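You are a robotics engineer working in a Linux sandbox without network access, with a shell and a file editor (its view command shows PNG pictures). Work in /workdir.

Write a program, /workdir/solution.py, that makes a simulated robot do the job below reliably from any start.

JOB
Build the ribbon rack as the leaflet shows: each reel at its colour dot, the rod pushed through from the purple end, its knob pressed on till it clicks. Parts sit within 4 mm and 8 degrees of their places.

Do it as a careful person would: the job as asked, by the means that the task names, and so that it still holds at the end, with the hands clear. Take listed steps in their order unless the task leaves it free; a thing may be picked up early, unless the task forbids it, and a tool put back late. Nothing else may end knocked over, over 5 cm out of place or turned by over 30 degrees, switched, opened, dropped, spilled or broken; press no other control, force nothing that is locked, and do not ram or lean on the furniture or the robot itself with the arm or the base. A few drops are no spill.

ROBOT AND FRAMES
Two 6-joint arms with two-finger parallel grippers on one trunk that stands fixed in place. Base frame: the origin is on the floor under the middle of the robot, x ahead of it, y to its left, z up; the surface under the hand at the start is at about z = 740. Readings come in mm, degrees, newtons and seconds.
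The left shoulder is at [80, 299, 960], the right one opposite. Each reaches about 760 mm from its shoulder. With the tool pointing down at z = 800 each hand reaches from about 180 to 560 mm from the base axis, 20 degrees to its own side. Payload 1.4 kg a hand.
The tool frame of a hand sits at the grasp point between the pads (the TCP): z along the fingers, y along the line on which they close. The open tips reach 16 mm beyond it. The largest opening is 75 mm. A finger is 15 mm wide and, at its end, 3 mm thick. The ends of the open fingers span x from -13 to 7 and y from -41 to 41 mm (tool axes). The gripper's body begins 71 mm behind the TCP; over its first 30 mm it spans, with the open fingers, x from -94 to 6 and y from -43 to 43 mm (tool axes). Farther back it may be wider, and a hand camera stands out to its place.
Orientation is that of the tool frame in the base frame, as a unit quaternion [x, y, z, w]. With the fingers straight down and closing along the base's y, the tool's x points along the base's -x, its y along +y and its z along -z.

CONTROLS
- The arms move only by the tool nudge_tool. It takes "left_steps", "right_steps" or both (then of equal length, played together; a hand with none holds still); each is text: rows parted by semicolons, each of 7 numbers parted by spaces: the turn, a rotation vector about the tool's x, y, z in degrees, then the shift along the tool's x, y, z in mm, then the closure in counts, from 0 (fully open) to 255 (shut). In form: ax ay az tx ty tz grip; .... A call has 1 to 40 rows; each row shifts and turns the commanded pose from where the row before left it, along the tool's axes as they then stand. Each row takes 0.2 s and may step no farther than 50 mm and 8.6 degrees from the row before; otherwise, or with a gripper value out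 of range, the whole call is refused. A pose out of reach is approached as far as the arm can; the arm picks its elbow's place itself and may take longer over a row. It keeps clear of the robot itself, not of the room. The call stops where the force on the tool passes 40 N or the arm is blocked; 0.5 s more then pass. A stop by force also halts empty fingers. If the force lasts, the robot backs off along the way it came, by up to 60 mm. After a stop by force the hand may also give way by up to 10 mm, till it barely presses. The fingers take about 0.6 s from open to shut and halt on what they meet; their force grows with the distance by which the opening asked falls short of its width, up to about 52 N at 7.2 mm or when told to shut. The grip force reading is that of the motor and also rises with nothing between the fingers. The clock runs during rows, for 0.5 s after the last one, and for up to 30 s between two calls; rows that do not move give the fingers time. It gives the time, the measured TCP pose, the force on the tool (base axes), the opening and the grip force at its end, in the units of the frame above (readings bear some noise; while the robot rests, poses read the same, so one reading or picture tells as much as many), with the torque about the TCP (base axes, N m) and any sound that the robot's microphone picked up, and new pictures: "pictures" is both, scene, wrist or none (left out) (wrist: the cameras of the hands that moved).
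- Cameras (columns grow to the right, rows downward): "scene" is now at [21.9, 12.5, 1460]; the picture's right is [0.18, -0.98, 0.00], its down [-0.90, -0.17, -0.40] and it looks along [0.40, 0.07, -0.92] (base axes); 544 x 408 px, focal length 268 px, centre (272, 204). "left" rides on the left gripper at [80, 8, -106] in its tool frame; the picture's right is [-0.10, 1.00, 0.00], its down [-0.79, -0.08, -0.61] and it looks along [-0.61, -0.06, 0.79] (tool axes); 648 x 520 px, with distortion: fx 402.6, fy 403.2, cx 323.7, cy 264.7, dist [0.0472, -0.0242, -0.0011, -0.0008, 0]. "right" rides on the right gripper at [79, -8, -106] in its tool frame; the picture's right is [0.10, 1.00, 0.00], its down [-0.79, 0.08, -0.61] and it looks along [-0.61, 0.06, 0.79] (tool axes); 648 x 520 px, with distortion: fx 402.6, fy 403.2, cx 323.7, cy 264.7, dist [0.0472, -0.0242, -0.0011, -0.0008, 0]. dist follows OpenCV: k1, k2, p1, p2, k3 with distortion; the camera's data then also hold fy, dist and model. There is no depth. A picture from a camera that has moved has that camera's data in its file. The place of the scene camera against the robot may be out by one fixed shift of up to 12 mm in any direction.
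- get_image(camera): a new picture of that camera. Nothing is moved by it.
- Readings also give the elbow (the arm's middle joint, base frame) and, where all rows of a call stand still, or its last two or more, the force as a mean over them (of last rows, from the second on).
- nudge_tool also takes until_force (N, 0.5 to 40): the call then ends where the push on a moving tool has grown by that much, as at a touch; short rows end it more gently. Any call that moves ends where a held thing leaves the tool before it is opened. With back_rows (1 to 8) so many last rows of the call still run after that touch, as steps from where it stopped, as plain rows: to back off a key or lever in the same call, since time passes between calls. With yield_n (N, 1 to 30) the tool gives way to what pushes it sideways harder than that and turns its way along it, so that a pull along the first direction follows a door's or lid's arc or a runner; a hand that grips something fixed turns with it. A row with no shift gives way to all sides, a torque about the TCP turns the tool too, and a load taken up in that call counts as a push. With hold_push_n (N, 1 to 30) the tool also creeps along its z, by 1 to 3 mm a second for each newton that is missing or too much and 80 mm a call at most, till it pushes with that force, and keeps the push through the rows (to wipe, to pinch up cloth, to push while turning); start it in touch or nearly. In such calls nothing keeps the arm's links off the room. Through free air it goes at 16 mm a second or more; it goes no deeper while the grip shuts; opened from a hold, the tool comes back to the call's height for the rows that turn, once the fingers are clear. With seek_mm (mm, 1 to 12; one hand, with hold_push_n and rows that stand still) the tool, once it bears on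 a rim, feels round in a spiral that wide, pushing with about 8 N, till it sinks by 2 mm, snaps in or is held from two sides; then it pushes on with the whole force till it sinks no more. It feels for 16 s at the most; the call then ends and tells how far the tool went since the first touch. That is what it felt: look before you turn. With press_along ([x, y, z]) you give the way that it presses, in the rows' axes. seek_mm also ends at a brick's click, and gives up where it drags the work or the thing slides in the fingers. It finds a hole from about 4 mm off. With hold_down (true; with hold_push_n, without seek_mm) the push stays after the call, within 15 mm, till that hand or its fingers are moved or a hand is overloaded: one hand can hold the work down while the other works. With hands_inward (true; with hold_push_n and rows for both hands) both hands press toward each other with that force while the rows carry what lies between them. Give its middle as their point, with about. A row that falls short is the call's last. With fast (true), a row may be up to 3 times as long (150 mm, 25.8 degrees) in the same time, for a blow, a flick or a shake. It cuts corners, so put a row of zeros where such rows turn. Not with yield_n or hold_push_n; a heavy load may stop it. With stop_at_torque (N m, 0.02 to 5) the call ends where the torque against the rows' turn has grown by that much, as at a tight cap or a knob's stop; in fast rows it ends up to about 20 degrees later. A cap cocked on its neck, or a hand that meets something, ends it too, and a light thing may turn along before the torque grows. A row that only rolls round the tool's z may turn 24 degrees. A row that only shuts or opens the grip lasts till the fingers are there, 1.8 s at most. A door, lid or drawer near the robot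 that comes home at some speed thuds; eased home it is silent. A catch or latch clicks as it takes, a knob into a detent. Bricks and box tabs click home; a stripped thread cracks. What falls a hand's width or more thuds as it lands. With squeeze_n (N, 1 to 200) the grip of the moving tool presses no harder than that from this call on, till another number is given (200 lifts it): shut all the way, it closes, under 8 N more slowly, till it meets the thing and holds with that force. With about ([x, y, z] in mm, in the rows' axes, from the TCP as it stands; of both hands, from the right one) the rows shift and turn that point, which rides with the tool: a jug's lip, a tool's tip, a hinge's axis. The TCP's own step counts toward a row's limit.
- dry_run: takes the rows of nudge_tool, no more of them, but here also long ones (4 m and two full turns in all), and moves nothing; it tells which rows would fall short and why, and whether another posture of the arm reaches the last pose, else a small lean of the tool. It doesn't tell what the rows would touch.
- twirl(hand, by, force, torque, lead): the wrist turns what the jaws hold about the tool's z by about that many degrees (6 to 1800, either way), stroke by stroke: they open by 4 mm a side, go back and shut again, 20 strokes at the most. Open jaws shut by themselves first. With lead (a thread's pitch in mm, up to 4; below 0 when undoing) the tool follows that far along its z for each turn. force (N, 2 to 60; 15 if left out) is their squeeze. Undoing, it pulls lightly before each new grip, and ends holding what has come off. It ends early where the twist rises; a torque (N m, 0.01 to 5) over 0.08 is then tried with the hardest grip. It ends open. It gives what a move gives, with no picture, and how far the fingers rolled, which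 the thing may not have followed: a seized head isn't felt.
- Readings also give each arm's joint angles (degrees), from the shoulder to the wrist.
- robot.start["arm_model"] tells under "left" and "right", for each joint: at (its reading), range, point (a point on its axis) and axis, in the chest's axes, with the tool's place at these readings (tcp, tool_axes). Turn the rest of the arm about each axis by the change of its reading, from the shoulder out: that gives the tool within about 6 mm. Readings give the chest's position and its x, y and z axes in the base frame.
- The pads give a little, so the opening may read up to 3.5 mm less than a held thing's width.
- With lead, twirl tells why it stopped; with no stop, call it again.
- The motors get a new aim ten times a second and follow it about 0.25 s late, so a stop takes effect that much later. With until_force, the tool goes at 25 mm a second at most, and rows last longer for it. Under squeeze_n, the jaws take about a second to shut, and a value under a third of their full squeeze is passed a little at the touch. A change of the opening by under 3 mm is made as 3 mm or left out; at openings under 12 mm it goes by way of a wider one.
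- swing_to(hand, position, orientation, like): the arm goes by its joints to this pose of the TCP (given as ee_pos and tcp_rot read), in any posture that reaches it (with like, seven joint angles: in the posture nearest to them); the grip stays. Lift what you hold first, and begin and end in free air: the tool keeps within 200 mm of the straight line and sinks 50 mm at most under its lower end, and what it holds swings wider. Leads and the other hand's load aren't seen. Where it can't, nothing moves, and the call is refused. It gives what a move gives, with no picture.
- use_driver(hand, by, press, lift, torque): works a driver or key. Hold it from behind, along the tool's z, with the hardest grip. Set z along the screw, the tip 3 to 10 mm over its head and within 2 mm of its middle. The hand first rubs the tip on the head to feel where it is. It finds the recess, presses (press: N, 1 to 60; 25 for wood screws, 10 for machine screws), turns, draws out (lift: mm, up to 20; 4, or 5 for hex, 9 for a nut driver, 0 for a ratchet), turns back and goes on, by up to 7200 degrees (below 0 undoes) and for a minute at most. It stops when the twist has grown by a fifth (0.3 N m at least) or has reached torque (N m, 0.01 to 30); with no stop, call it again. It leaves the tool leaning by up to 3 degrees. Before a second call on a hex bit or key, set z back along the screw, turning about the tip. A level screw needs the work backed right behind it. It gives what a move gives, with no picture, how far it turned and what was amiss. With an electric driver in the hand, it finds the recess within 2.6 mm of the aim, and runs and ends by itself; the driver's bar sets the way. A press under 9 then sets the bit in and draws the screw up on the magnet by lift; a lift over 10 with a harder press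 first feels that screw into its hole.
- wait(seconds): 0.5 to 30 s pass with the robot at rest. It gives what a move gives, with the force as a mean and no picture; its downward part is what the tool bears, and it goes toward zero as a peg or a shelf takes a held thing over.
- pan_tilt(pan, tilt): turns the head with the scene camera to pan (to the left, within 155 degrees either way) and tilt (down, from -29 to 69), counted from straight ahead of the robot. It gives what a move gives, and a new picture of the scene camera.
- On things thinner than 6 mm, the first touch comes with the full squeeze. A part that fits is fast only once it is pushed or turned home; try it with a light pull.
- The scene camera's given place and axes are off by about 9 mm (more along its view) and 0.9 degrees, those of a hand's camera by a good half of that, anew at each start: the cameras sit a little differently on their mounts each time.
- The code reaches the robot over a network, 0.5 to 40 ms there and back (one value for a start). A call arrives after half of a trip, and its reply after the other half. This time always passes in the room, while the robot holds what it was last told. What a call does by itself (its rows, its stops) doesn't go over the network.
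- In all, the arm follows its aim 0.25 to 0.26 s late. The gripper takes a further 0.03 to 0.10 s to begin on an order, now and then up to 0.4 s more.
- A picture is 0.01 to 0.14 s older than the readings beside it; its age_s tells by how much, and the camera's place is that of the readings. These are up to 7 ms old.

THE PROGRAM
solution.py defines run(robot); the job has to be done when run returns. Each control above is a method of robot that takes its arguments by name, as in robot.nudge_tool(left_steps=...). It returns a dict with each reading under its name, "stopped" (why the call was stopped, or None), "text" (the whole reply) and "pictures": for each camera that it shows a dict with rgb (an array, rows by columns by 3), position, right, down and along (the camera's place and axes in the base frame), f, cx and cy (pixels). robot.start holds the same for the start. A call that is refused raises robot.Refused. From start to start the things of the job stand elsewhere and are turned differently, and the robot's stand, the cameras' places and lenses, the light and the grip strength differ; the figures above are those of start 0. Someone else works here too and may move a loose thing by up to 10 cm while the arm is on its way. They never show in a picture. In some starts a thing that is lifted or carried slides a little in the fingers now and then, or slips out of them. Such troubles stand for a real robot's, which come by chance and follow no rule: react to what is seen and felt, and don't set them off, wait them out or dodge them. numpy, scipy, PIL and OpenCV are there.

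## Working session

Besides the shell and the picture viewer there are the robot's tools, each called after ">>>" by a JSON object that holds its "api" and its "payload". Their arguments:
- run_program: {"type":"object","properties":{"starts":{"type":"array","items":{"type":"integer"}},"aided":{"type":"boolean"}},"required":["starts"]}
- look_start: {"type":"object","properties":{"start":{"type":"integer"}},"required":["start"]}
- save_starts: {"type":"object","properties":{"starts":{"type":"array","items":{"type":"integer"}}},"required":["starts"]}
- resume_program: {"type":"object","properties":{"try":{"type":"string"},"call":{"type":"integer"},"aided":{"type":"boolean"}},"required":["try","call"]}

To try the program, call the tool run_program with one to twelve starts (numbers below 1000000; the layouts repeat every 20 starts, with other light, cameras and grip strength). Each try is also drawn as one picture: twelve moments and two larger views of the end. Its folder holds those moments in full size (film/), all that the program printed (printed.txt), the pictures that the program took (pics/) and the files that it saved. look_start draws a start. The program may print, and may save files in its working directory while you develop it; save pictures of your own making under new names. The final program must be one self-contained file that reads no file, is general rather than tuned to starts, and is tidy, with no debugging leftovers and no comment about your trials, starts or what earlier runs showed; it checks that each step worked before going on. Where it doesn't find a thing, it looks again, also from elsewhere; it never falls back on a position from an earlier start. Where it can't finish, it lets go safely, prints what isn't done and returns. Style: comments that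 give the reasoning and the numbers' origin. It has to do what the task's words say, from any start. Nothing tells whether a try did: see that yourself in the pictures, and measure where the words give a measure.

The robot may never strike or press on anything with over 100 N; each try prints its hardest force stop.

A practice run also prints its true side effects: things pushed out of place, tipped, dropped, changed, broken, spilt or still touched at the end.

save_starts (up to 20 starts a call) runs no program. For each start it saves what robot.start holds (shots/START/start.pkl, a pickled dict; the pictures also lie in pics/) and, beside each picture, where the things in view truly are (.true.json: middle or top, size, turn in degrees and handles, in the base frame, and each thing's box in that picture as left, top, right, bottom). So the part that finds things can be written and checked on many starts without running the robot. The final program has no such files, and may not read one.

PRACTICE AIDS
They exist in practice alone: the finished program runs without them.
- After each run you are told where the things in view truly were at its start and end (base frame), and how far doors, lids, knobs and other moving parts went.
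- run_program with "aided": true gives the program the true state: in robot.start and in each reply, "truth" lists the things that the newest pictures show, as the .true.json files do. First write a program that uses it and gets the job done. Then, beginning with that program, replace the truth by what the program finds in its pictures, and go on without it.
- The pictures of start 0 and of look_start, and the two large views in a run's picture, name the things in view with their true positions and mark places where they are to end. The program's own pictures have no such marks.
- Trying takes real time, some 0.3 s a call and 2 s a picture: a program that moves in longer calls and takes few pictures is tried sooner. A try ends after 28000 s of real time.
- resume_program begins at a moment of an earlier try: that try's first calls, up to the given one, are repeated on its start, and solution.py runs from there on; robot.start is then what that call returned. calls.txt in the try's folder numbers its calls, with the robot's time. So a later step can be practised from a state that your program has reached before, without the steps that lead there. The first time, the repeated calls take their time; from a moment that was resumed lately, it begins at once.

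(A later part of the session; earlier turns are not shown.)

```bash
cd /workdir; cat dev/src/7_job.py
```

```text
# ---------------------------------------------------------------- the job

LEAN = 35            # for rod and knob: the fingers' sloping edge then stands clear of the end plates
ROD_HOME = -4.2      # the rod's middle along the rack when its head is at the end plate
STUB_TIP = 104
SLOT_ORDER = 0, 5, 1, 2, 3, 4


def slot_pose(slot):
    return shift(AXIS_X, SLOT_Y[slot], 0)


def both_ways(T):
    """Plates and reels are the same on both faces. The pose that faces left comes first."""
    return sorted([T, T @ turn(180 * Z)], key=lambda T: -T[1, 1])[:1 + (abs(T[1, 1]) < .6)]


class Job(Hands):

    def check_grip(self, arm, views, pivot):
        """Finds the part in the fingers. It can only have slid along them or turned between them."""
        kind, T = arm.part.kind, arm.pose() @ arm.grip
        sights = [(view, kind.shape) for view in views]
        closing = abs(arm.grip[1, :3]).argmax()
        free = [axis for axis in range(3) if axis != closing]
        spin = 0 if kind.round and closing == 1 else 1
        E = np.eye(3)
        poses = np.array([T @ shift(pivot + a * E[free[0]] + b * E[free[1]]) @ turn(c * E[closing]) @ shift(-pivot)
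                          for a, b, c in grid((7, 1), (7, 1), (15 * spin, 3) if kind is not ROD else (4, .25))])
        spread = np.full(6, .2)
        spread[free], spread[3 + closing] = 5, 5 if spin else .01
        if kind is ROD:
            spread[[2, 5]] = 2, .7
        if kind in (ROD, KNOB):
            spread[1] = .7
        at = shift(pivot)
        about = [(view, placed(shape, inv(at))) for view, shape in sights]
        stayed = Fit(about, T @ at, np.minimum(spread, 1.5), (4, 3, 2))
        slid = Fit(about, best_of(sights, T, poses) @ at, spread, (4, 3, 2), T @ at)
        fit = slid if slid.count > 1.1 * stayed.count else stayed
        log('  grip', kind.name, six(inv(T @ at) @ fit.pose), fit.count, round(fit.share, 2), 'SLID' if fit is slid else '', stayed.count)
        if fit.share < .4:
            raise Trouble(f'the {kind.name} is not to be made out in the fingers')
        arm.grip = inv(arm.pose()) @ fit.pose @ inv(at)

    def on_rack(self, arm, goal):
        """The held part's pose against its goal on the rack."""
        return gap(inv(self.base) @ arm.pose() @ arm.grip, goal)

    # -- plates and reels

    def lower_in(self, arm, goal, entry, tip, tries):
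        """Lowers the held part to its goal on the rack; entry mm above it, it may catch on a rim.
        Friction holds a tip where it lands, and the wrist is too soft to drag it along. So the
        part is tapped down by the shoulder alone, which leaves the other joints where they were
        set, and is lifted and aimed anew until it sinks in. True if it has."""
        point, rim_at = apply(arm.grip, tip), entry

        def tool(*p):
            return self.base @ shift(p) @ goal @ inv(arm.grip)

        def height():
            return self.on_rack(arm, goal)[2] - rim_at

        def stroke(mm):
            arm.turn_joints(np.eye(6)[SHOULDER] * mm / sink[2], 3, mm < 0)

        def come_down():
            """Straight down from over the rails, which stand 9 mm high beside the slots."""
            arm.move(tool(0, 0, entry + 16), step=8)
            self.see_base(arm)
            arm.settle(tool(0, 0, entry + 14), point, within=(1.5, 3, 1.5), tries=3)
            arm.move(tool(0, 0, entry + 5), step=4)

        self.travel(arm, tool(0, 0, entry + 16))
        come_down()
        for dx, dy in tries:
            self.see_base(arm)
            sink = arm.jacobian(point)[:3, SHOULDER]
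            way = sink / sink[2]
            aimed = arm.settle(shift(4.5 * way) @ tool(dx, dy, rim_at), point, unit(way), (.5, 1.8, (1.3, 1.3, .8)), 12)
            before = self.on_rack(arm, goal)
            if height() > 7.5 and arm.read('wrist_force')[2] > 2.5:
                log('  stuck', before, arm.read('wrist_force'))
                come_down()
                continue
            stroke(-9 - height())
            if height() > -4 and arm.read('wrist_force')[2] < 3:
                stroke(-12)
            log('  tap', aimed, (dx, dy), before[:3] - [0, 0, rim_at] - way * (before[2] - rim_at), before[2:] - [entry, 0, 0, 0], '->', self.on_rack(arm, goal)[:3] - [0, 0, entry], arm.read('wrist_force'))
            if height() > -2:
                rim_at = (rim_at + entry + np.clip(height() + rim_at - entry + 1, -1, 3)) / 2
                stroke(4 - height())
                continue
            for extra, slack in (6, 3.5), (14, 5.5):
                x, y = self.on_rack(arm, goal)[:2]
                arm.move(tool(x / 2, y / 2, -extra), step=4, pressing=True)
                self.see_base(arm)
                log('  home', self.on_rack(arm, goal), arm.read('wrist_force'))
                if self.on_rack(arm, goal)[2] < slack:
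                    return True
            arm.move(shift(0, 0, 5 - height()) @ arm.pose(), step=4)
        arm.move(shift(0, 0, 16) @ arm.pose(), step=4)
        return False

    def shows(self, view, part):
        """Whether a view has this part at its place on the rack."""
        base = view and self.base_in(view)
        if base is None:
            return False
        fit = Fit([(view, part.kind.seen(part.pose)[0])], base @ part.pose, (1.5, 2, 2, 1.5, .5, 1.5), (4, 3, 2))
        log('  left', part.kind.name, gap(inv(base) @ fit.pose, part.pose), fit.count, round(fit.share, 2))
        return fit.share > .3 and norm(gap(inv(base) @ fit.pose, part.pose)[:3]) < 4

    def check_built(self, arm, part):
        """A part that has been let go has to show at its place, from here or else from two other sides."""
        target = self.place(part)[:3, 3]
        if not (self.shows(arm.look(), part)
                or any(self.shows(self.view_from(arm, target, yaw, 10, 260), part) for yaw in (0, 50))):
            self.built.remove(part)
            self.lost_at = target
            raise Trouble(f'the {part.kind.name} has not stayed in its place')

    def leave(self, arm, goal, spare):
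        part = arm.part
        part.pose = goal
        self.built.append(part)
        self.let_go(arm, spare)
        arm.move(shift(0, 0, 32) @ arm.pose(), step=10)
        arm.set_opening(75)
        self.check_built(arm, part)

    def free_slots(self, kind, arm):
        """Empty slots for this kind of plate, the nearest to the arm first."""
        slots = [slot for slot in ((0, 5) if kind is END_PLATE else (1, 2, 3, 4)) if not self.in_slot(slot)]
        return slots[::arm.sign]

    def in_slot(self, slot):
        return next((part for part in self.built if np.allclose(part.pose, slot_pose(slot))), None)

    def take_plate(self, kind, slot):
        """Takes a plate by its faces, pitched no more than reach needs, with 4 degrees to spare should it
        turn in the fingers. If that is over 25 degrees, it is taken for a nearer slot instead."""
        def grasp(pitch):
            return shift(0, 0, 32) @ hand_down(pitch=pitch)

        def first_of(source, options):
            for arm, target, most in options:
                pitch = self.least_pitch(arm, lambda pitch: [
                    shift(0, 0, up) @ T for up in (0, 72)
                    for T in (source @ grasp(pitch), self.base @ slot_pose(target) @ grasp(pitch - 4))], most)
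                if pitch is not None:
                    return arm, source, grasp(pitch), 12, (0, 25, 45)
            return None

        def plan(part):
            arm = self.nearer(part.middle())
            options = [(arm, slot, 25), (arm, self.free_slots(kind, arm)[0], 40)]
            return kind.stands(part.pose) and self.with_room(kind, (first_of(T, options) for T in both_ways(part.pose)))

        log('PLATE', slot)
        waiting = [part for part in map(self.in_slot, SLOT_ORDER[SLOT_ORDER.index(slot):]) if part]
        if not waiting:
            return self.fetch(kind, plan)
        arm = self.nearer((self.base @ slot_pose(slot))[:3, 3])
        how = first_of(self.place(waiting[0]), [(arm, slot, 40), (self.other(arm), slot, 40)])
        if how is None:
            raise OutOfReach(arm)
        self.take(how[0], waiting[0], *how[2:])
        return how[0]

    def set_plate(self, arm, slot):
        """Sets the held plate in its slot or, if this arm doesn't reach that, in one where it waits for the other."""
        other, kind = self.other(arm), arm.part.kind
        for reach in (.6, 1, 1.5):
            # Edge-on, the hand's own camera can't tell how far forward the plate sits; the other one can.
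            spot = self.base @ shift(-30, 118 * arm.sign, 45)
            self.park(other)
            self.travel(arm, spot @ inv(arm.grip))
            side = self.view_from(other, spot[:3, 3], 85, 22, 380, 33)
            own = self.see_base(arm)
            base = side and self.base_in(side)
            if base is None:
                raise Trouble(f'the {other.side} camera does not make out the base')
            side.pose = self.base @ inv(base) @ side.pose
            self.check_grip(arm, [own, side], AXIS_Z * Z)
            self.park(other)
            goals = [slot_pose(s) for s in [slot] + self.free_slots(kind, arm)]
            goal = max(goals, key=lambda goal: min(5, *(
                arm.room(self.base @ shift(0, 0, up) @ goal @ inv(arm.grip)) for up in (0, 72))))
            tries = reach * np.array([(0, 0), (0, 0), (-1, 0), (1, 0), (0, .5), (0, -.5)])
            if self.lower_in(arm, goal, TAB, -TAB * Z, tries):
                return self.leave(arm, goal, 6)
        raise Trouble(f'the {kind.name} does not go in')

    def fit_plate(self, slot):
        for _ in range(4):
            if self.in_slot(slot):
                return
            self.set_plate(self.holder() or self.take_plate(DIVIDER if 0 < slot < 5 else END_PLATE, slot), slot)
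        raise Trouble('neither arm reaches the slot')

    def fit_reel(self, colour):
        """A reel is taken by its faces, 13 mm over its middle; about its axis the hand may stand at any pitch."""
        kind, grasp = REELS[colour], shift(0, 0, 29) @ hand_down()

        def pitched(arm, T):
            pitch = self.least_pitch(
                arm, lambda pitch: [shift(0, 0, up) @ T @ turn(-pitch * Y) @ grasp for up in (0, 62)], 45)
            return None if pitch is None else T @ turn(-pitch * Y)

        def plan(part):
            arm = self.nearer(part.middle())
            poses = (pitched(arm, rolled(T)) for T in both_ways(part.pose) if abs(T[2, 1]) < .3)
            return self.with_room(kind, ((arm, T, grasp, 8, (0, -20 * arm.sign, 45)) for T in poses if T is not None))

        log('REEL', colour)
        arm = self.holder() or self.fetch(kind, plan)
        goal = pitched(arm, self.base @ shift(AXIS_X, DOT_Y[colour], 27))
        if goal is None:
            raise OutOfReach(arm)
        goal = inv(self.base) @ goal
        self.travel(arm, self.aloft(arm, self.base @ goal @ grasp))
        self.check_grip(arm, [arm.look()], np.zeros(3))
        if not self.lower_in(arm, goal, 38, np.zeros(3), [(0, 0), (0, -1), (0, 1), (0, 0), (0, -2), (0, 2)]):
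            raise Trouble(f'the {colour} reel does not go in')
        self.leave(arm, goal, 3)

    # -- rod and knob

    def take_round(self, arm, kind, y):
        """Takes rod or knob across its axis at y, with the camera behind it and the fingers clear of the board."""
        aspect = hand_down(-90 * arm.sign, LEAN)

        def plan(part):
            if part.pose[1, 1] < .5 or abs(part.pose[2, 1]) > .25:
                return None
            level = rolled(part.pose)
            pitch = self.least_pitch(arm, lambda pitch: [
                shift(0, 0, up) @ level @ turn(-pitch * Y) @ shift(0, y, 8) @ aspect for up in (0, 60)], 45, 2)
            if pitch is None:
                return None
            T = level @ turn(-pitch * Y)
            lowest = apply(T @ shift(0, y, 0) @ aspect, np.vstack(hand_hulls(22)))[:, 2].min()
            axis = apply(T, y * Y)[2]
            depth = 5.3 if axis < BOARD_Z + 14.5 else 9     # on the board, the tips have to stay over its rails
            up = np.clip((axis - depth - lowest) / np.cos(np.radians(pitch)), 8, 14)
            return self.with_room(kind, [(arm, T, shift(0, y, up) @ aspect, 5, (0, 10 * arm.sign, 35))])

        self.fetch(kind, plan, arm)

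    def axis_goal(self, arm, y, travel):
        """The pose on the rack's axis at y, rolled so that the arm reaches it and travel mm before."""
        def goal(pitch):
            return shift(AXIS_X, y, AXIS_Z) @ turn(-pitch * Y)
        pitch = self.least_pitch(arm, lambda pitch: [
            self.base @ shift(0, arm.sign * back, 0) @ goal(pitch) @ inv(arm.grip) for back in (0, travel)], 45, 10)
        if pitch is None:
            raise OutOfReach(arm)
        return goal(pitch)

    def thread_rod(self):
        arm, other = self.right, self.left
        log('ROD')
        if arm.part is None:
            self.take_round(arm, ROD, ROD_GRIP)
        self.park(other)
        goal = self.axis_goal(arm, ROD_HOME, 215)
        entry = SLOT_Y[5] - 6 - STUB_TIP - ROD_HOME

        def tool(y, x=0, z=0):
            return self.base @ shift(x, y, z) @ goal @ inv(arm.grip)

        def depth():
            return self.on_rack(arm, goal)[1]

        self.travel(arm, tool(entry - 30))
        self.check_grip(arm, [arm.look()], -93 * Y)
        arm.way_out = tool(entry - 20)
        point = apply(arm.grip, STUB_TIP * Y)
        for dx, dz in [(0, 0), (0, 0), (0, 1.5), (0, -1.5), (1.5, 0), (-1.5, 0)] * 2:
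            for _ in range(2):
                self.see_base(arm, END_ON)
                arm.settle(tool(entry - 10, dx, dz), point, self.base[:3, 1], (.6, 2, .7), 8)
            log('  aimed', six(inv(self.base @ shift(0, entry, 0) @ goal @ shift(0, STUB_TIP, 0)) @ arm.pose() @ arm.grip @ shift(0, STUB_TIP, 0)))
            for y in 3, 16:
                arm.steer(tool(entry + y, dx, dz), point, self.base[:3, 1], (.6, 2, 1.5), 3, True)
                log('  in', self.on_rack(arm, goal) - [0, entry, 0, 0, 0, 0], arm.read('wrist_force'))
            self.see_base(arm, END_ON)
            if depth() > entry + 10:
                break
            arm.move(tool(entry - 14), step=5)
        else:
            raise Trouble('the rod does not go in')
        self.view_from(other, apply(self.base, [0, 40, 20]), 60, 10, 330, 30)
        stood, aside, catches = self.base_in(other.look()), np.array([0, 0, 1.]), 0
        for _ in range(40):
            was = depth()
            arm.move(tool(min(was + 15, 5), aside[0], aside[2]), step=5, pressing=True)
            force = arm.read('wrist_force') @ self.base[:3, :3]
            # About 4 N push the whole rack along. The camera that stands still sees that best.
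            view = other.look()
            stands = self.base_in(view)
            if stood is not None and stands is not None:
                self.base = stands @ inv(stood) @ self.base
            stood = stands
            base = self.base_in(arm.look(), END_ON)
            if base is not None and norm(gap(base, self.base)) < 4:     # near the end, the hand hides the base
                self.base = base
            log('  rod', self.on_rack(arm, goal), force, aside)
            # The holes guide the rod, so the hand gives way to them: 2 N stand for about 1 mm.
            aside = np.clip(.8 * aside + .2 * Z + .5 * (force - np.clip(force, -.7, .7)), -3, 3)
            if depth() > -6 and (self.find_stub(view) or 0) > ROD_HOME + STUB_TIP - 3:
                break
            if force[1] < -2.5 or depth() < was + 4:
                # A push bends the leaning wrist down, which jams the rod: draw back, and come again.
                arm.move(tool(depth() - 6, aside[0], aside[2]), step=3)
                catches += 1
                if catches % 2 == 0 and depth() > -60:      # from here on, the rod lies level by itself
                    self.reseat(arm, shift(0, depth(), 0) @ goal)
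        else:
            raise Trouble('the rod does not go through')
        self.reseat(arm, goal)
        tip = self.find_stub(other.look()) or ROD_HOME + STUB_TIP
        self.see_base(other)
        arm.way_out, arm.part.pose = None, shift(0, tip - STUB_TIP - ROD_HOME, 0) @ goal
        arm.grip = inv(arm.pose()) @ self.base @ arm.part.pose
        self.built.append(arm.part)

    def find_stub(self, view):
        """How far along the rack the rod's thin end stands beyond the red end plate; None if it doesn't show."""
        def tip(eye):
            P, *rest = ROD.shape(eye)
            return tuple(column[P[:, 1] > STUB_TIP - 6] for column in (P, *rest))

        base = self.base_in(view)
        if base is None:
            return None
        home = base @ shift(AXIS_X, ROD_HOME, AXIS_Z - .5)
        guess = best_of([(view, tip)], home, np.array([home @ shift(x, y - 3, 0) for x, y in grid((1.5, .5), (6, .5))]))
        fit = Fit([(view, tip)], guess, (1, 4, .3, .01, .01, .01), (2, 2))
        log('  stub', six(inv(home) @ fit.pose), fit.count, fit.share)
        return apply(inv(base) @ fit.pose, STUB_TIP * Y)[1] if fit.share > .6 else None

    def reseat(self, arm, lies):
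        """Lets the rod drop into its holes and takes it again as it lies."""
        arm.relax()
        arm.set_opening(ROD.width + 8)
        arm.set_opening(0)
        arm.grip = inv(arm.pose()) @ self.base @ lies

    def squeeze(self, goal, limit):
        """Both hands press towards each other along the rod, harder step by step, until it clicks.
        The wrists would bend by over 10 degrees under that force, so each motor is aimed ahead by
        what its share of the load costs it, and by what it has still given way."""
        way, knob_arm = self.base[:3, 1], self.left
        rest = {arm: arm.q() for arm in self.arms}
        extra = {arm: np.zeros(6) for arm in self.arms}
        found = 0
        for force in range(2, 26, 2):
            aims, gone = {}, {arm: gap(arm.pose(), arm.pose(rest[arm]))[:3] @ way for arm in self.arms}
            for arm in self.arms:
                J = arm.jacobian(arm.grip[:3, 3])
                along = np.linalg.solve(J, np.r_[way, 0, 0, 0])
                held = rest[arm] + along * (gone[arm] - gone[self.other(arm)]) / 2
                extra[arm] += .5 * (held - arm.q())
                lead = np.degrees(J[:3].T @ way) / 1000 * -arm.sign * force / STIFFNESS
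                aim = held + arm.band[:, 0] + lead + extra[arm]
                aims[arm] = [arm.aim + (aim - arm.aim) * s for s in (1 / 3, 2 / 3, 1, 1)]
            if force > 14 and not self.allows(aims):      # so far ahead, the two hands' aims would meet
                break
            self.play(aims, True)
            apart = self.on_rack(knob_arm, goal)[1] - self.rod_off_home()
            log('  press', force, round(apart, 1), *[x for a in self.arms for x in (a.read('wrist_force'), gap(a.pose(), a.pose(rest[a])))])
            if self.clicked:
                break
            if force == 4:
                # By now the hands read 5 mm past home if the rod's end has found the hole, and
                # 7 mm short of it if it bears on the rim, where a harder push would skid off.
                found = apart
                if apart > limit:
                    break
                knob = knob_arm.pose(rest[knob_arm]) @ knob_arm.grip
                straight = shift(knob[:3, 3]) @ turn(np.degrees(np.cross(knob[:3, 1], way))) @ frame(knob[:3, :3])
                rest[knob_arm] = knob_arm.solve(straight @ inv(knob_arm.grip), rest[knob_arm])[0]
        eased = {arm: arm.lead([arm.q()])[0] for arm in self.arms}
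        n = int(max(abs(arm.aim - eased[arm]).max() for arm in self.arms) / 1.5) + 1
        self.play({arm: [arm.aim + (eased[arm] - arm.aim) * (i + 1) / n for i in range(n)] for arm in self.arms}, True)
        return found

    def rod_off_home(self):
        """The held rod may give way along its holes, and the knob's goal with it."""
        arm = self.right
        return (inv(self.base) @ arm.pose() @ arm.grip)[1, 3] - ROD_HOME if arm.part else 0

    def hold_rod(self, rod):
        """Takes the threaded rod's head again, to back it against the knob."""
        arm, grasp = self.right, shift(0, ROD_GRIP, 8) @ hand_down(90, LEAN)
        arm.set_opening(ROD.width + 10)
        self.travel(arm, self.place(rod) @ shift(0, -25, 35) @ grasp)
        self.see_base(arm, END_ON)
        self.grip(arm, rod, grasp, 5, ROD.width)

    def press_knob(self):
        arm, back = self.left, self.right
        log('KNOB')
        rod = next(part for part in self.built if part.kind is ROD)
        if arm.part is None:
            self.take_round(arm, KNOB, 3)
        goal = self.axis_goal(arm, ROD_HOME + STUB_TIP, 45)

        def tool(y, x=0, z=0):
            return self.base @ shift(x, y + self.rod_off_home(), z) @ goal @ inv(arm.grip)

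        self.travel(arm, max(tool(45, -75), tool(45, 75), key=arm.room))    # dark wood shows best against the mat
        self.check_grip(arm, [arm.look()], np.zeros(3))
        self.travel(arm, tool(40))
        if back.part is None:
            self.hold_rod(rod)
        self.see_base(arm, END_ON)
        point = apply(arm.grip, -11 * Y)
        arm.way_out, self.clicked = tool(25), False
        # The hole has 0.9 mm to spare. A touch bends the leaning wrist down, so the aim is 1 mm high,
        # and further tries go round that.
        farthest = 0
        for n, (dx, dz) in enumerate([(0, 1), (0, 2.2), (1.4, 1), (0, -.4), (-1.4, 1), (1.4, 2.4), (-1.4, 2.4),
                                      (1.4, -.8), (-1.4, -.8), (0, -2)]):
            arm.move(tool(11 + 8, dx, dz), step=5)
            for _ in range(2):
                self.see_base(arm, END_ON)
                arm.settle(tool(11 + 6, dx, dz), point, self.base[:3, 1], (.5, 2, .9), 8)
            log('  aimed', self.on_rack(arm, goal), self.on_rack(back, rod.pose))
            for y in 9, 3:
                arm.steer(tool(y, dx, dz), point, self.base[:3, 1], (.5, 2, 1.), 2, True)
                log('  touched', self.on_rack(arm, goal), arm.read('wrist_force'), back.read('wrist_force'))
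            farthest = max(farthest, self.squeeze(goal, max(1.5 + n / 4, farthest - 5.5)))
            if self.clicked:
                break
            arm.move(shift(8 * self.base[:3, 1]) @ arm.pose(), step=4)
        else:
            raise Trouble('the knob does not click')
        log('  eased', self.on_rack(arm, goal), self.on_rack(back, rod.pose))
        knob = arm.part
        arm.way_out, knob.pose = None, goal
        self.built.append(knob)
        self.park(back)
        self.step_back(arm)
        self.check_built(arm, knob)
        self.park(arm)

    # -- the whole job

    def recover(self):
        """Gets both hands clear after a trouble, keeps what they still hold, and finds the base anew."""
        self.note(self.robot.wait(seconds=1))
        for arm in self.arms:
            if arm.part is not None and not arm.holds():
                self.lost_at, self.astray, arm.part = arm.pose()[:3, 3], arm.part not in self.built, None
            if arm.way_out is not None:
                way_out, arm.way_out = arm.way_out, None
                arm.move(way_out, step=5)
            if arm.part is None:
                arm.set_opening(arm.width() + 8)
            if arm.part not in self.built:
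                self.rise(arm)
            if arm.part is None:
                arm.set_opening(75)
        busy = self.right.part is not None and self.right.part.kind is not ROD
        self.base = self.search_base(self.right if busy else self.left, self.base_in)
        carrier = next((arm for arm in self.arms if arm.part is not None and arm.part not in self.built), None)
        if carrier and (self.awkward or self.astray):
            self.awkward = False
            self.lay_down(carrier)
        elif self.astray:
            self.survey(np.r_[self.lost_at[:2], BOARD_Z])

    def attempt(self, step, *args):
        """Tries a step up to eight times. If a part has failed twice, it is moved to bare mat and taken anew."""
        count = len(self.built)
        for troubles in range(8):
            self.awkward = troubles in (2, 5)
            try:
                if troubles:
                    self.recover()
                if len(self.built) == count or step == self.fit_plate:
                    step(*args)
                return
            except Trouble as trouble:
                log('TROUBLE', trouble)
                if troubles == 7:
                    raise

    def give_up(self):
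        """Sets down what the hands hold, where it was taken, and clears them."""
        for arm in self.arms:
            try:
                if arm.way_out is not None:
                    arm.move(arm.way_out, step=5)
                if arm.holds() and arm.part not in self.built:
                    self.park(self.other(arm))
                    self.travel(arm, shift(0, 0, 2) @ arm.part.pose @ inv(arm.grip))
                    self.let_go(arm, 5)
                self.park(arm)
            except Trouble as trouble:
                print(f'The {arm.side} hand could not be cleared: {trouble}.')


def run(robot):
    job = Job(robot)
    steps = [(f'the plate in slot {slot + 1}', job.fit_plate, slot) for slot in SLOT_ORDER]
    steps += [(f'the {colour} reel', job.fit_reel, colour) for colour in reversed(DOT_Y)]
    steps += [('the rod', job.thread_rod), ('the knob', job.press_knob)]
    try:
        job.get_ready()
        while steps:
            job.attempt(*steps[0][1:])
            steps.pop(0)
    except Trouble as trouble:
        job.give_up()
        print(f'Stopped: {trouble}. Not done:', ', '.join(step[0] for step in steps))
    else:
        print('The rack is built.')
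```

```bash
cd /workdir; cat dev/src/6_cell.py dev/src/5_find.py
```

```text
# ---------------------------------------------------------------- the work cell

END_ON = (3, 1, 2, .5, .5, 1)     # the base's spread from beyond an end, where y can hardly be seen


class Cell:
    """Both arms, and what is known of the things before them."""

    def __init__(self, robot):
        self.robot, self.reading = robot, dict(robot.start)
        self.arms = self.left, self.right = Arm(self, 'left'), Arm(self, 'right')
        self.base = None             # the rack's base, where it was last seen
        self.built = []              # parts on the rack, with their poses in the base's frame
        self.loose = []              # parts that were seen lying about
        self.lost_at = np.zeros(3)   # where a search begins
        self.astray = False          # whether a part has slipped and lies about
        self.awkward = False         # whether the part at hand is to be moved to bare mat first
        self.clicked = False

    def note(self, reply):
        self.reading.update(reply)
        self.clicked |= 'click' in reply['text'] or 'snap' in reply['text']
        return reply

    def other(self, arm):
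        return self.left if arm is self.right else self.right

    def nearer(self, point):
        return self.left if point[1] > 0 else self.right

    def play(self, aims, pressing=False):
        """Plays the joint aims of one or both arms."""
        for i in range(0, max(map(len, aims.values())), 40):
            some = {arm: path[i:i + 40] for arm, path in aims.items()}
            before = {arm: arm.motors() for arm in some}
            steps = {f'{arm.side}_steps': arm.rows(path) for arm, path in some.items()}
            try:
                reply = self.note(self.robot.nudge_tool(**steps, pictures='none'))
            except self.robot.Refused as refusal:
                raise Trouble(str(refusal))
            short = re.search(r'out of reach.*?row (\d+)', reply['text'])
            for arm, path in some.items():
                last_run = ([arm.aim] + path)[int(short[1]) - 1] if short else None
                arm.played(before[arm], path, not (reply['stopped'] or short), pressing)
                if short and pressing and not reply['stopped']:     # unlike a stop, that leaves the push on
                    arm.aim = last_run
            if reply['stopped'] or short:
                raise Trouble(reply['stopped']) if reply['stopped'] else OutOfReach(arm)

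    def allows(self, aims):
        """Whether the robot would play these aims; it keeps its arms off itself and each other."""
        steps = {f'{arm.side}_steps': arm.rows(path[::-1 - len(path) // 40][::-1]) for arm, path in aims.items()}
        return 'short' not in self.robot.dry_run(**steps)['text']

    # -- getting about

    def clear_height(self):
        """16 mm over all that stands on the board: the arms may sag by 10 mm on their way."""
        reels = any(part.kind.round for part in self.built)
        return BOARD_Z + 16 + (BASE_HEIGHT + 54 if reels else 58)

    def raised(self, arm, T):
        return shift(0, 0, max(0, self.clear_height() - arm.lowest(T))) @ T

    def aloft(self, arm, T):
        """T at a clear height; far out, the arm gets so high only with the hand pitched forward."""
        poses = [self.raised(arm, shift(T[:3, 3]) @ turn(-pitch * Y) @ frame(T[:3, :3])) for pitch in range(0, 25, 5)]
        return next((pose for pose in poses if arm.room(pose) > 2), poses[0])

    def rise(self, arm):
        if arm.lowest(arm.pose()) < self.clear_height() - 3:
            arm.move(self.aloft(arm, arm.pose()), step=15)

    def travel(self, arm, T):
        """Up, across and down to T. Close to the robot, the way has to bow forward round the shoulder."""
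        self.rise(arm)
        up, over = arm.pose(), self.aloft(arm, T)
        for bow in 0, 40, 90:
            way = [self.aloft(arm, shift(4 * s * (1 - s) * bow * X) @ between(up, over, s)) for s in (.25, .5, .75, 1)]
            if self.allows({arm: arm.lead(arm.plan(way, 30))}):
                break
        else:
            raise OutOfReach(arm)
        arm.move(*way)
        if norm(gap(over, T)) > 3:
            arm.move(T, step=12)

    def let_go(self, arm, spare):
        """Opens by spare on either side, once the hand no longer presses."""
        arm.relax()
        arm.part = None
        arm.set_opening(arm.span + 2 * spare + .6)

    def step_back(self, arm):
        """Lets go of the rod's head or the knob, and draws off from that end of the rack."""
        self.let_go(arm, 6)
        arm.move(shift(0, 10 * arm.sign, 30) @ arm.pose(), step=8)
        arm.set_opening(75)

    def park(self, arm):
        """Beside its own shoulder, where the other arm has the whole board to itself."""
        if arm.part in self.built:
            self.step_back(arm)
        T = shift(270, 400 * arm.sign, 940) @ hand_down()
        if norm(gap(T, arm.pose())) > 30:
            self.travel(arm, T)

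    def make_room(self, arm, point):
        """Parks the other arm, unless that holds the rod and stays 250 mm from the point."""
        other = self.other(arm)
        holds_rod = other.part is not None and other.part.kind is ROD
        if not holds_rod or other.part in self.built and abs(point[1] - other.pose()[1, 3]) < 250:
            self.park(other)

    def least_pitch(self, arm, poses, most, room=5):
        """The least pitch, forward before backward, at which the arm reaches all of poses(pitch), or None."""
        for pitch in *range(0, most + 1, 5), *range(-5, -41, -5):
            if all(arm.room(T) > room for T in poses(pitch)):
                return pitch
        return None

    def view_from(self, arm, target, yaw, lean, distance, below=23.):
        """Looks at the target, turned by yaw towards the arm's own side; None if it can't get there."""
        def pose(pitch):
            aspect = hand_down(-arm.sign * yaw, lean, pitch)
            return self.raised(arm, arm.viewpoint(target, aspect, distance, below))
        least = self.least_pitch(arm, lambda pitch: [pose(pitch)], 45, 8)
        for pitch in [] if least is None else [least, least - 20, least - 35]:      # back from the robot's body
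            with contextlib.suppress(OutOfReach):
                if arm.room(pose(pitch)) > 8:
                    self.travel(arm, pose(pitch))
                    return arm.look()
        return None

    # -- the base as the common reference

    def get_ready(self):
        for arm in self.arms:
            if arm.find_mount(self.robot.start['pictures'][arm.side]) < .5:
                raise Trouble(f'the {arm.side} camera does not make out its fingers')
        T = self.search_base(self.left, bare_base)
        self.base = shift(T[0, 3], T[1, 3], BOARD_Z + BASE_HEIGHT) @ turn(angles(T)[2] * Z)
        for arm in self.arms:
            self.calibrate(arm)
        self.recentre()

    def search_base(self, arm, finder):
        """The spots lie half a view apart and cover what both arms reach."""
        spots = [np.array([x, y, BOARD_Z]) for y in (0, 220, -220) for x in (370, 520, 230)]
        for spot in spots if self.base is None else [self.base[:3, 3]] + spots:
            self.make_room(arm, spot + 150 * arm.sign * Y)
            view = self.view_from(arm, spot, 0 if self.base is None else 50, 0, 380)
            T = view and finder(view)
            if T is not None:
                return T
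        raise Trouble('the base is nowhere to be seen')

    def calibrate(self, arm):
        """Looks at the base from all sides that the arm will work from."""
        self.park(self.other(arm))
        sights = []
        for yaw, lean, y, distance in ((10, 15, 0, 360), (-15, 25, 30, 270), (45, 5, -30, 300), (85, 20, 0, 280),
                                       (75, 40, 30, 390), (30, 30, 20, 240), (0, 5, -40, 230)):
            view = self.view_from(arm, apply(self.base, -arm.sign * y * Y), yaw, lean, distance)
            seen = view and bare_base(view)
            if seen is not None:
                sights.append((arm.q(), self.base @ inv(seen) @ arm.pose()))
                miss = arm.learn(sights)
                arm.balance(view, seen)
        if len(sights) < 4:
            raise Trouble(f'the {arm.side} camera does not make out the base')
        log('cal', len(sights), abs(miss[:-9]).reshape(-1, 6).max(1), arm.offsets, arm.moved, arm.gains)

    def recentre(self):
        """So far the frame is that of the first rough sight of the base. The shoulders stand within
        a few millimetres of where the model has them, which sets it right."""
        told = np.array([arm.points[0] for arm in self.arms]) * [1, 1, 0]
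        seen = told + [arm.moved * [1, 1, 0] for arm in self.arms]
        yaw = np.degrees(np.cross(unit(seen[0] - seen[1]), unit(told[0] - told[1]))[2])
        change = shift(told.mean(0)) @ turn(yaw * Z) @ shift(-seen.mean(0))
        self.base = change @ self.base
        for arm in self.arms:
            arm.offsets = arm.offsets + np.eye(6)[0] * yaw * arm.axes[0, 2]
            arm.moved = apply(change, arm.points[0] + arm.moved) - arm.points[0]

    def base_in(self, view, spread=(5, 5, 3, .6, .6, 1.5)):
        """The base's pose as this view has it, or None. Seen from beyond an end, the rack hides
        most of its base, and the end plate there helps out."""
        view = view.without([apply(arm.pose(), hull) for arm in self.arms for hull in arm.load()])
        hidden = [hull for part in self.built for hull in part.hulls()]
        near = [(view, placed(END_PLATE.in_slot, part.pose)) for part in self.built
                if part.kind is END_PLATE and view.eye(self.base)[1] / part.pose[1, 3] > 1.8]

        def fit(prior):
            T = prior
            for reaches in (10, 5), (3, 2):
                last = Fit([(view.without(hidden, T), base_shape)] + near, T, spread, reaches, prior)
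                T = last.pose
            return last

        best = fit(self.base)
        if best.share < .8:
            whole = [(view.without(hidden, self.base), base_shape)] + near
            guesses = best_shift(whole, self.base, (16, 1), (16, 1), (0, 1)), *bases_from_dots(view)
            best = max([best] + [fit(T) for T in guesses], key=lambda f: f.count)
        log('   base', six(inv(self.base) @ best.pose), best.count, round(best.share, 2))
        # A steeply pitched camera has only the far edge and an end in view; then nearly all has to fit.
        return best.pose if best.count > 12 and best.share > (.55 if best.count > 30 else .8) else None

    def see_base(self, arm, *spread):
        """Takes the base from this hand's camera, so that what is left of the arm's error drops out."""
        view = arm.look()
        base = self.base_in(view, *spread)
        if base is None or norm(gap(base, self.base)) > 15:
            raise Trouble('the base is not where it was')
        self.base = base
        return view

    # -- the loose parts

    def rack(self):
        return [apply(self.base, hull) for hull in BASE_HULLS + [h for part in self.built for h in part.hulls()]]

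    def neighbours(self, part):
        return [hull for other in self.loose if norm(other.middle() - part.middle()) > 35 for hull in other.hulls()]

    def survey(self, spot):
        """Notes the parts around a spot, from a height that shows 180 x 500 mm below the fingers."""
        arm = self.nearer(spot)
        self.make_room(arm, spot)
        view = self.view_from(arm, spot, 0, 0, 345, 18)
        if view is None:
            return None
        view = view.without([apply(arm.pose(), hull) for hull in arm.load()])
        kinds = [kind for kind in KINDS if not kind.round or all(part.kind is not kind for part in self.built)]
        for parts in sightings(view, kinds, self.rack()):
            log('  saw', [part.kind.name for part in parts], six(inv(self.base) @ parts[0].pose))
            self.loose = [old for old in self.loose if norm(old.middle() - parts[0].middle()) > 20]
            self.loose += {part.kind: part for part in reversed(parts)}.values()
        return view

    def inspect(self, arm, part):
        """The part as close views from different sides have it, or None if it isn't there.
        Two views will do if neither the rack nor a finger gets in their way."""
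        self.make_room(arm, part.middle())
        clear, hidden = [], []
        for yaw in 75, 0, 40, -30, -60:
            view = len(clear) < 2 and self.view_from(arm, part.middle(), yaw, 8, 330 if part.kind is ROD else 240, 21)
            if view:
                shown = view.without(self.rack()).shows(view.project(np.eye(4), np.vstack(part.hulls())))
                (clear if shown.mean() > .85 else hidden).append(view)
        found = make_out(clear + hidden, part, self.rack(), self.neighbours(part))
        on_rack = [apply(self.base, built.middle()) for built in self.built if built.kind is part.kind]
        return found if found and all(norm(found.middle() - middle) > 8 for middle in on_rack) else None

    def find(self, kind, arm=None):
        """A loose part of this kind. Of several, one that has gone astray comes first, and else the
        nearest, as the hand's camera has to pass over it to get at the others. If it is not where it was
        seen, the board is searched, and once more from other spots, as something may have hidden it."""
        def turn_of(part):
            return norm(part.middle() - self.lost_at) if self.astray else part.pose[0, 3]

        spots = []
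        for xs, ys in ((-50, 90), (-240, 0, 240)), ((-120, 20, 140), (-320, -120, 120, 320)):
            spots += sorted((apply(self.base, [x, y, -BASE_HEIGHT]) for x in xs for y in ys),
                            key=lambda spot: norm(spot - self.lost_at))
        for spot in [None] + spots:
            if spot is not None:
                self.survey(spot)
            for seen in sorted((part for part in self.loose if part.kind is kind), key=turn_of):
                self.loose.remove(seen)
                part = self.inspect(arm or self.nearer(seen.middle()), seen)
                self.lost_at = (part or seen).middle()
                if part is not None:
                    log('found', kind.name, six(inv(self.base) @ part.pose))
                    self.loose = [old for old in self.loose if norm(old.middle() - part.middle()) > 20]
                    return part
        raise Trouble(f'the {kind.name} is nowhere to be seen')

# ---------------------------------------------------------------- finding things

def grown(mask, pixels):
    return cv2.dilate(mask, np.ones((2 * pixels + 1,) * 2, np.uint8))


def middle_of(mask):
    m = cv2.moments(mask)
    return np.array([m['m10'], m['m01']]) / max(m['m00'], 1)


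def blobs(view, colours):
    """Patches of these colours. Each limit lies about midway between the colours that it parts;
    as (redness, yellowness) they are: mat (0, .15), pale wood (.25, .45), dark wood (.45, .3),
    red (1.6, -.1), yellow (.3, 2), green (-.95, .65), blue (-.45, -.75), purple (.7, -.9)."""
    rgb = cv2.GaussianBlur(view.rgb, (0, 0), .8)
    r, y = redness(rgb), yellowness(rgb)
    masks = {'red': (r > .7) & (abs(y) < .35), 'yellow': y > 1, 'green': (r < -.3) & (y > .15),
             'blue': (y < -.3) & (r < 0), 'purple': (y < -.35) & (r > .15),
             'wood': (woodiness(rgb) > .7) & (y > .12)}
    for colour in colours:
        mask = cv2.morphologyEx(masks[colour] * view.free, cv2.MORPH_OPEN, np.ones((3, 3), np.uint8))
        for contour in cv2.findContours(mask, cv2.RETR_EXTERNAL, cv2.CHAIN_APPROX_SIMPLE)[0]:
            if cv2.contourArea(contour) > 15:
                yield colour, cv2.drawContours(np.zeros_like(mask), [contour], 0, 1, cv2.FILLED)


def overlap(view, blob, hulls, T):
    """How well these bodies cover the blob, from 0 to 1; what the view hides doesn't count."""
    mask = view.paint(hulls, T) & view.free
    return cv2.countNonZero(mask & blob) / cv2.countNonZero(mask | blob)


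def lay_over(view, blob, kind, rest):
    """The part at rest in this way, set and turned to cover the blob best, and their overlap."""
    middle, hulls = middle_of(blob), kind.seen(rest)[1]
    centre = np.vstack(hulls).mean(0)
    z = apply(rest, centre)[2]
    spot = view.at_height(middle, z)[0]

    def laid(yaw):
        T = turn(yaw * Z) @ rest
        T = shift(spot - apply(T, centre)) @ T
        T = shift(spot - view.at_height(middle_of(view.paint(hulls, T)), z)[0]) @ T
        return overlap(view, blob, hulls, T), yaw, T

    yaws = range(0, 360, 20)
    if kind is ROD:       # so thin a thing overlaps only when it lies along the blob
        along = cv2.fitLine(cv2.findNonZero(blob), cv2.DIST_L2, 0, .01, .01)[:2, 0]
        way = view.at_height(middle + 9 * along, z)[0] - spot
        yaws = np.degrees(np.arctan2(-way[0], way[1])) + np.array([0, 180])
    _, yaw, _ = max(map(laid, yaws))
    share, _, T = max(laid(yaw + more) for more in range(-12, 13, 3))
    return share, Part(kind, T)


def sightings(view, kinds, rack):
    """For each blob, the parts that it may be, best first. Wood has to show as a whole, and as it
    can't be told from the rack, the rack is masked."""
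    edge, bare = grown(1 - view.free, 2), view.without(rack)
    edge[[0, -1]] = edge[:, [0, -1]] = 1
    # The leaflet's drawings look much like the parts. But the mat is greener than paper, and what
    # has rolled off it is nearer than the leaflet, which stands 230 mm or more behind the base.
    mat = (yellowness(view.rgb) - redness(view.rgb) > .1) & (redness(view.rgb) < .05) | (bare.free < view.free)
    for colour in {kind.colour.split()[-1] for kind in kinds}:
        seen = bare if colour == 'wood' else view
        for _, blob in blobs(seen, [colour]):
            inside = view.rgb[blob > 0]
            if len(inside) < 150 or colour == 'wood' and (blob & edge).any():
                continue
            shade = 'pale ' if np.median(yellowness(inside) - redness(inside)) > .04 else 'dark '
            rolled_off = (colour != 'wood' or shade == 'dark ') and (
                view.at_height(middle_of(blob), BOARD_Z)[0, 0] < rack[0][:, 0].mean() + 230)
            if mat[grown(blob, 9) > grown(blob, 4)].mean() < .35 and not rolled_off:
                continue
            laid = [lay_over(seen, blob, kind, rest) for kind in kinds for rest in kind.rests
                    if kind.colour in (colour, shade + colour)]
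            laid.sort(key=lambda each: -each[0])
            if laid and laid[0][0] > .45:
                yield [part for share, part in laid if share > max(.45, laid[0][0] - .12)]


def at_rest(view, T, z):
    """A quarter pixel of blur passes for 3 mm of distance, so the height that a part rests at is
    surer than what its size tells: within 7 mm, T is slid to z along the line of sight."""
    ray, rise = T[:3, 3] - view.pose[:3, 3], z - T[2, 3]
    return shift(ray * rise / ray[2]) @ T if abs(rise) < 7 else T


def fit_each(views, shape, T, spread):
    """A pose has to hold in all views, but for the shift that the arm's own error explains.
    Gives each view's fit, the count of all, and their share."""
    fits = [Fit([(view, shape)], T, spread, (6, 3, 2)) for view in views]
    count = sum(fit.count for fit in fits)
    return fits, count, count / max(30, sum(fit.shown for fit in fits))


def resting(views, kind, guesses):
    """Of guesses at one of the part's usual rests, each from one view, the best: pose, count and share."""
    best = None, 0, 0
    for view, rest in guesses:
        shape, spin = kind.seen(rest)[0], .01 if kind.round else 2
        T = Fit([(view, shape)], rest, (4, 4, 4, 1, spin, 6), (6, 3, 2)).pose
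        fits, count, share = fit_each(views, shape, T, (2, 2, 2, .5, spin / 4, 1))
        log('    guess', kind.name, round(share, 2), [fit.count for fit in fits], six(T))
        if share > best[2]:
            poses = [at_rest(other, fit.pose, rest[2, 3]) for other, fit in zip(views, fits)]
            best = between(poses[0], poses[-1], .5), count, share
    return best


def attitudes(kind):
    """Turns about 20 degrees apart, with the axes spread over the sphere by the golden angle."""
    n = np.arange(100 if kind is KNOB else 50)      # the others are the same on both faces
    return [turn(yaw * Z) @ turn(up * X) @ turn(spin * Y)
            for yaw, up in zip(137.5 * n, np.degrees(np.arcsin(.99 - n / 50)))
            for spin in range(0, 360, 360 if kind.round else 20)]


def tumbled(views, kind, near, guesses, others):
    """Like resting, for a part that has fallen and may lie or lean in any way. It is set where the
    lines of sight to its blobs meet, and then shifted and turned till it covers them best."""
    centre, size = np.vstack(kind.hulls).mean(0), np.ptp(np.vstack(kind.hulls), axis=0).max()
    patches, planes, through = [], [], []
    for view in views:
        view = view.without(others) if 'wood' in kind.colour else view
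        about = view.paint([near + box(*[(-size / 2, size / 2)] * 2, (-10, 10))])
        found = [blob for _, blob in blobs(view, kind.colour.split()[-1:])]
        blob = max(found, key=lambda blob: (blob & about).sum(), default=None)
        if blob is not None and (blob & about).sum() > 100:
            patches.append((view, blob))
            ray = view.rays(middle_of(blob))[0]
            planes.append(np.eye(3) - np.outer(ray, ray))
            through.append(planes[-1] @ view.pose[:3, 3])
    if len(patches) < 2:
        return None, 0, 0

    def cover(T):
        sunk = max(0, BOARD_Z - 2 - Part(kind, T).bottom())
        return np.mean([overlap(view, blob, kind.hulls, T) for view, blob in patches]) - .02 * sunk

    def climb(T):
        best, degrees = cover(T), 100 / size      # the turn that moves its ends by about 1 mm
        for step in 4, 4, 4, 2, 2, 2, 1, 1, .5:
            for x in step * np.r_[np.eye(6), -np.eye(6)] * np.repeat([1, degrees], 3):
                moved = T @ shift(centre) @ twist(x) @ shift(-centre)
                if (covered := cover(moved)) > best:
                    best, T = covered, moved
        return best, T

    spot = np.linalg.solve(sum(planes), sum(through))
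    starts = [] if kind is ROD else [shift(spot) @ R @ shift(-centre) for R in attitudes(kind)]
    starts = sorted(starts, key=cover)[-14:] + [T for _, T in guesses]
    climbed = sorted(map(climb, starts), key=lambda each: -each[0])[:6]
    best = None, 0, 0
    for covered, T in climbed:
        if covered > max(.55, climbed[0][0] - .08):
            spin = .01 if kind.round else 1
            T = Fit([(view, kind.shape) for view in views], T, (2, 2, 2, 3, 3 * spin, 3), (5, 3)).pose
            fits, count, share = fit_each(views, kind.shape, T, (1.5, 1.5, 1.5, 1, spin, 1))
            log('    tumbled', kind.name, round(covered, 2), round(share, 2), [fit.count for fit in fits], six(T))
            if count > best[1]:
                best = between(fits[0].pose, fits[-1].pose, .5), count, share
    return best


def make_out(views, seen, rack, others):
    """A part that was seen from afar as these close views show it, or None. At a usual rest about
    90 % of its outline fits; a part that has tumbled can pass for that to 75 %."""
    kind, near = seen.kind, seen.middle()
    guesses = [(view, part.pose) for view in views for parts in sightings(view, [kind], rack)
               for part in parts if norm(part.middle() - near) < (60 if kind in REELS.values() else 30)]
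    guesses = guesses or [(view, seen.pose) for view in views]      # it may touch another of its colour
    if kind is KNOB:      # its two ends differ too little for the blob to tell
        guesses += [(view, T @ turn(180 * Z)) for view, T in guesses]
    pose, count, share = resting(views, kind, guesses)
    if share < .85:
        fallen = tumbled(views, kind, near, guesses, rack + others)
        if fallen[1] > 1.1 * count or share < .6:
            pose, count, share = fallen
    return Part(kind, pose) if share > .45 else None


def bases_from_dots(view):
    """Rough poses of the base, one for each row of dots in the right order and at the right pitch."""
    dots = []
    for colour, blob in blobs(view, DOT_Y):
        uv = middle_of(blob)
        p, du, dv = view.at_height(uv + np.array([[0, 0], [1, 0], [0, 1]]), BOARD_Z + BASE_HEIGHT)
        if 50 < blob.sum() * abs(np.cross(du - p, dv - p)[2]) < 300:     # a dot covers 150 mm2
            dots.append((DOT_Y[colour], uv, p))
    rows = {}
    for y1, _, p1 in dots:
        for y2, _, p2 in dots:
            if y2 < y1 and abs(norm(p1 - p2) / (y1 - y2) - 1) < .25:
                way = (p1 - p2) / (y1 - y2)
                row = tuple(i for i, (y, _, p) in enumerate(dots) if norm(p2 + way * (y - y2) - p) < 6)
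                rows[row] = frame(np.array([np.cross(unit(way), Z), unit(way), Z]).T, p2 - way * y2)
    for row in sorted(rows, key=len, reverse=True)[:3]:
        T = rows[row] @ shift(-DOT_X * X)
        P, uv = [[DOT_X, dots[i][0], 0] for i in row], [dots[i][1] for i in row]
        x = least_squares(lambda x: np.r_[(view.project(T @ twist(x), P) - uv).ravel(),
                                          x / [15, 15, 15, 2, 2, 5]], np.zeros(6), loss='soft_l1').x
        yield T @ twist(x)


def bare_base(view):
    """The pose of the empty base, wherever it is in the view, or None."""
    for guess in bases_from_dots(view):
        fit = Fit([(view, base_shape)], guess, (20, 20, 20, 5, 5, 5), (20, 12, 6, 3, 2))
        if fit.share > .6 and fit.count > 150 and fit.pose[2, 2] > .96:
            return fit.pose
    return None
```

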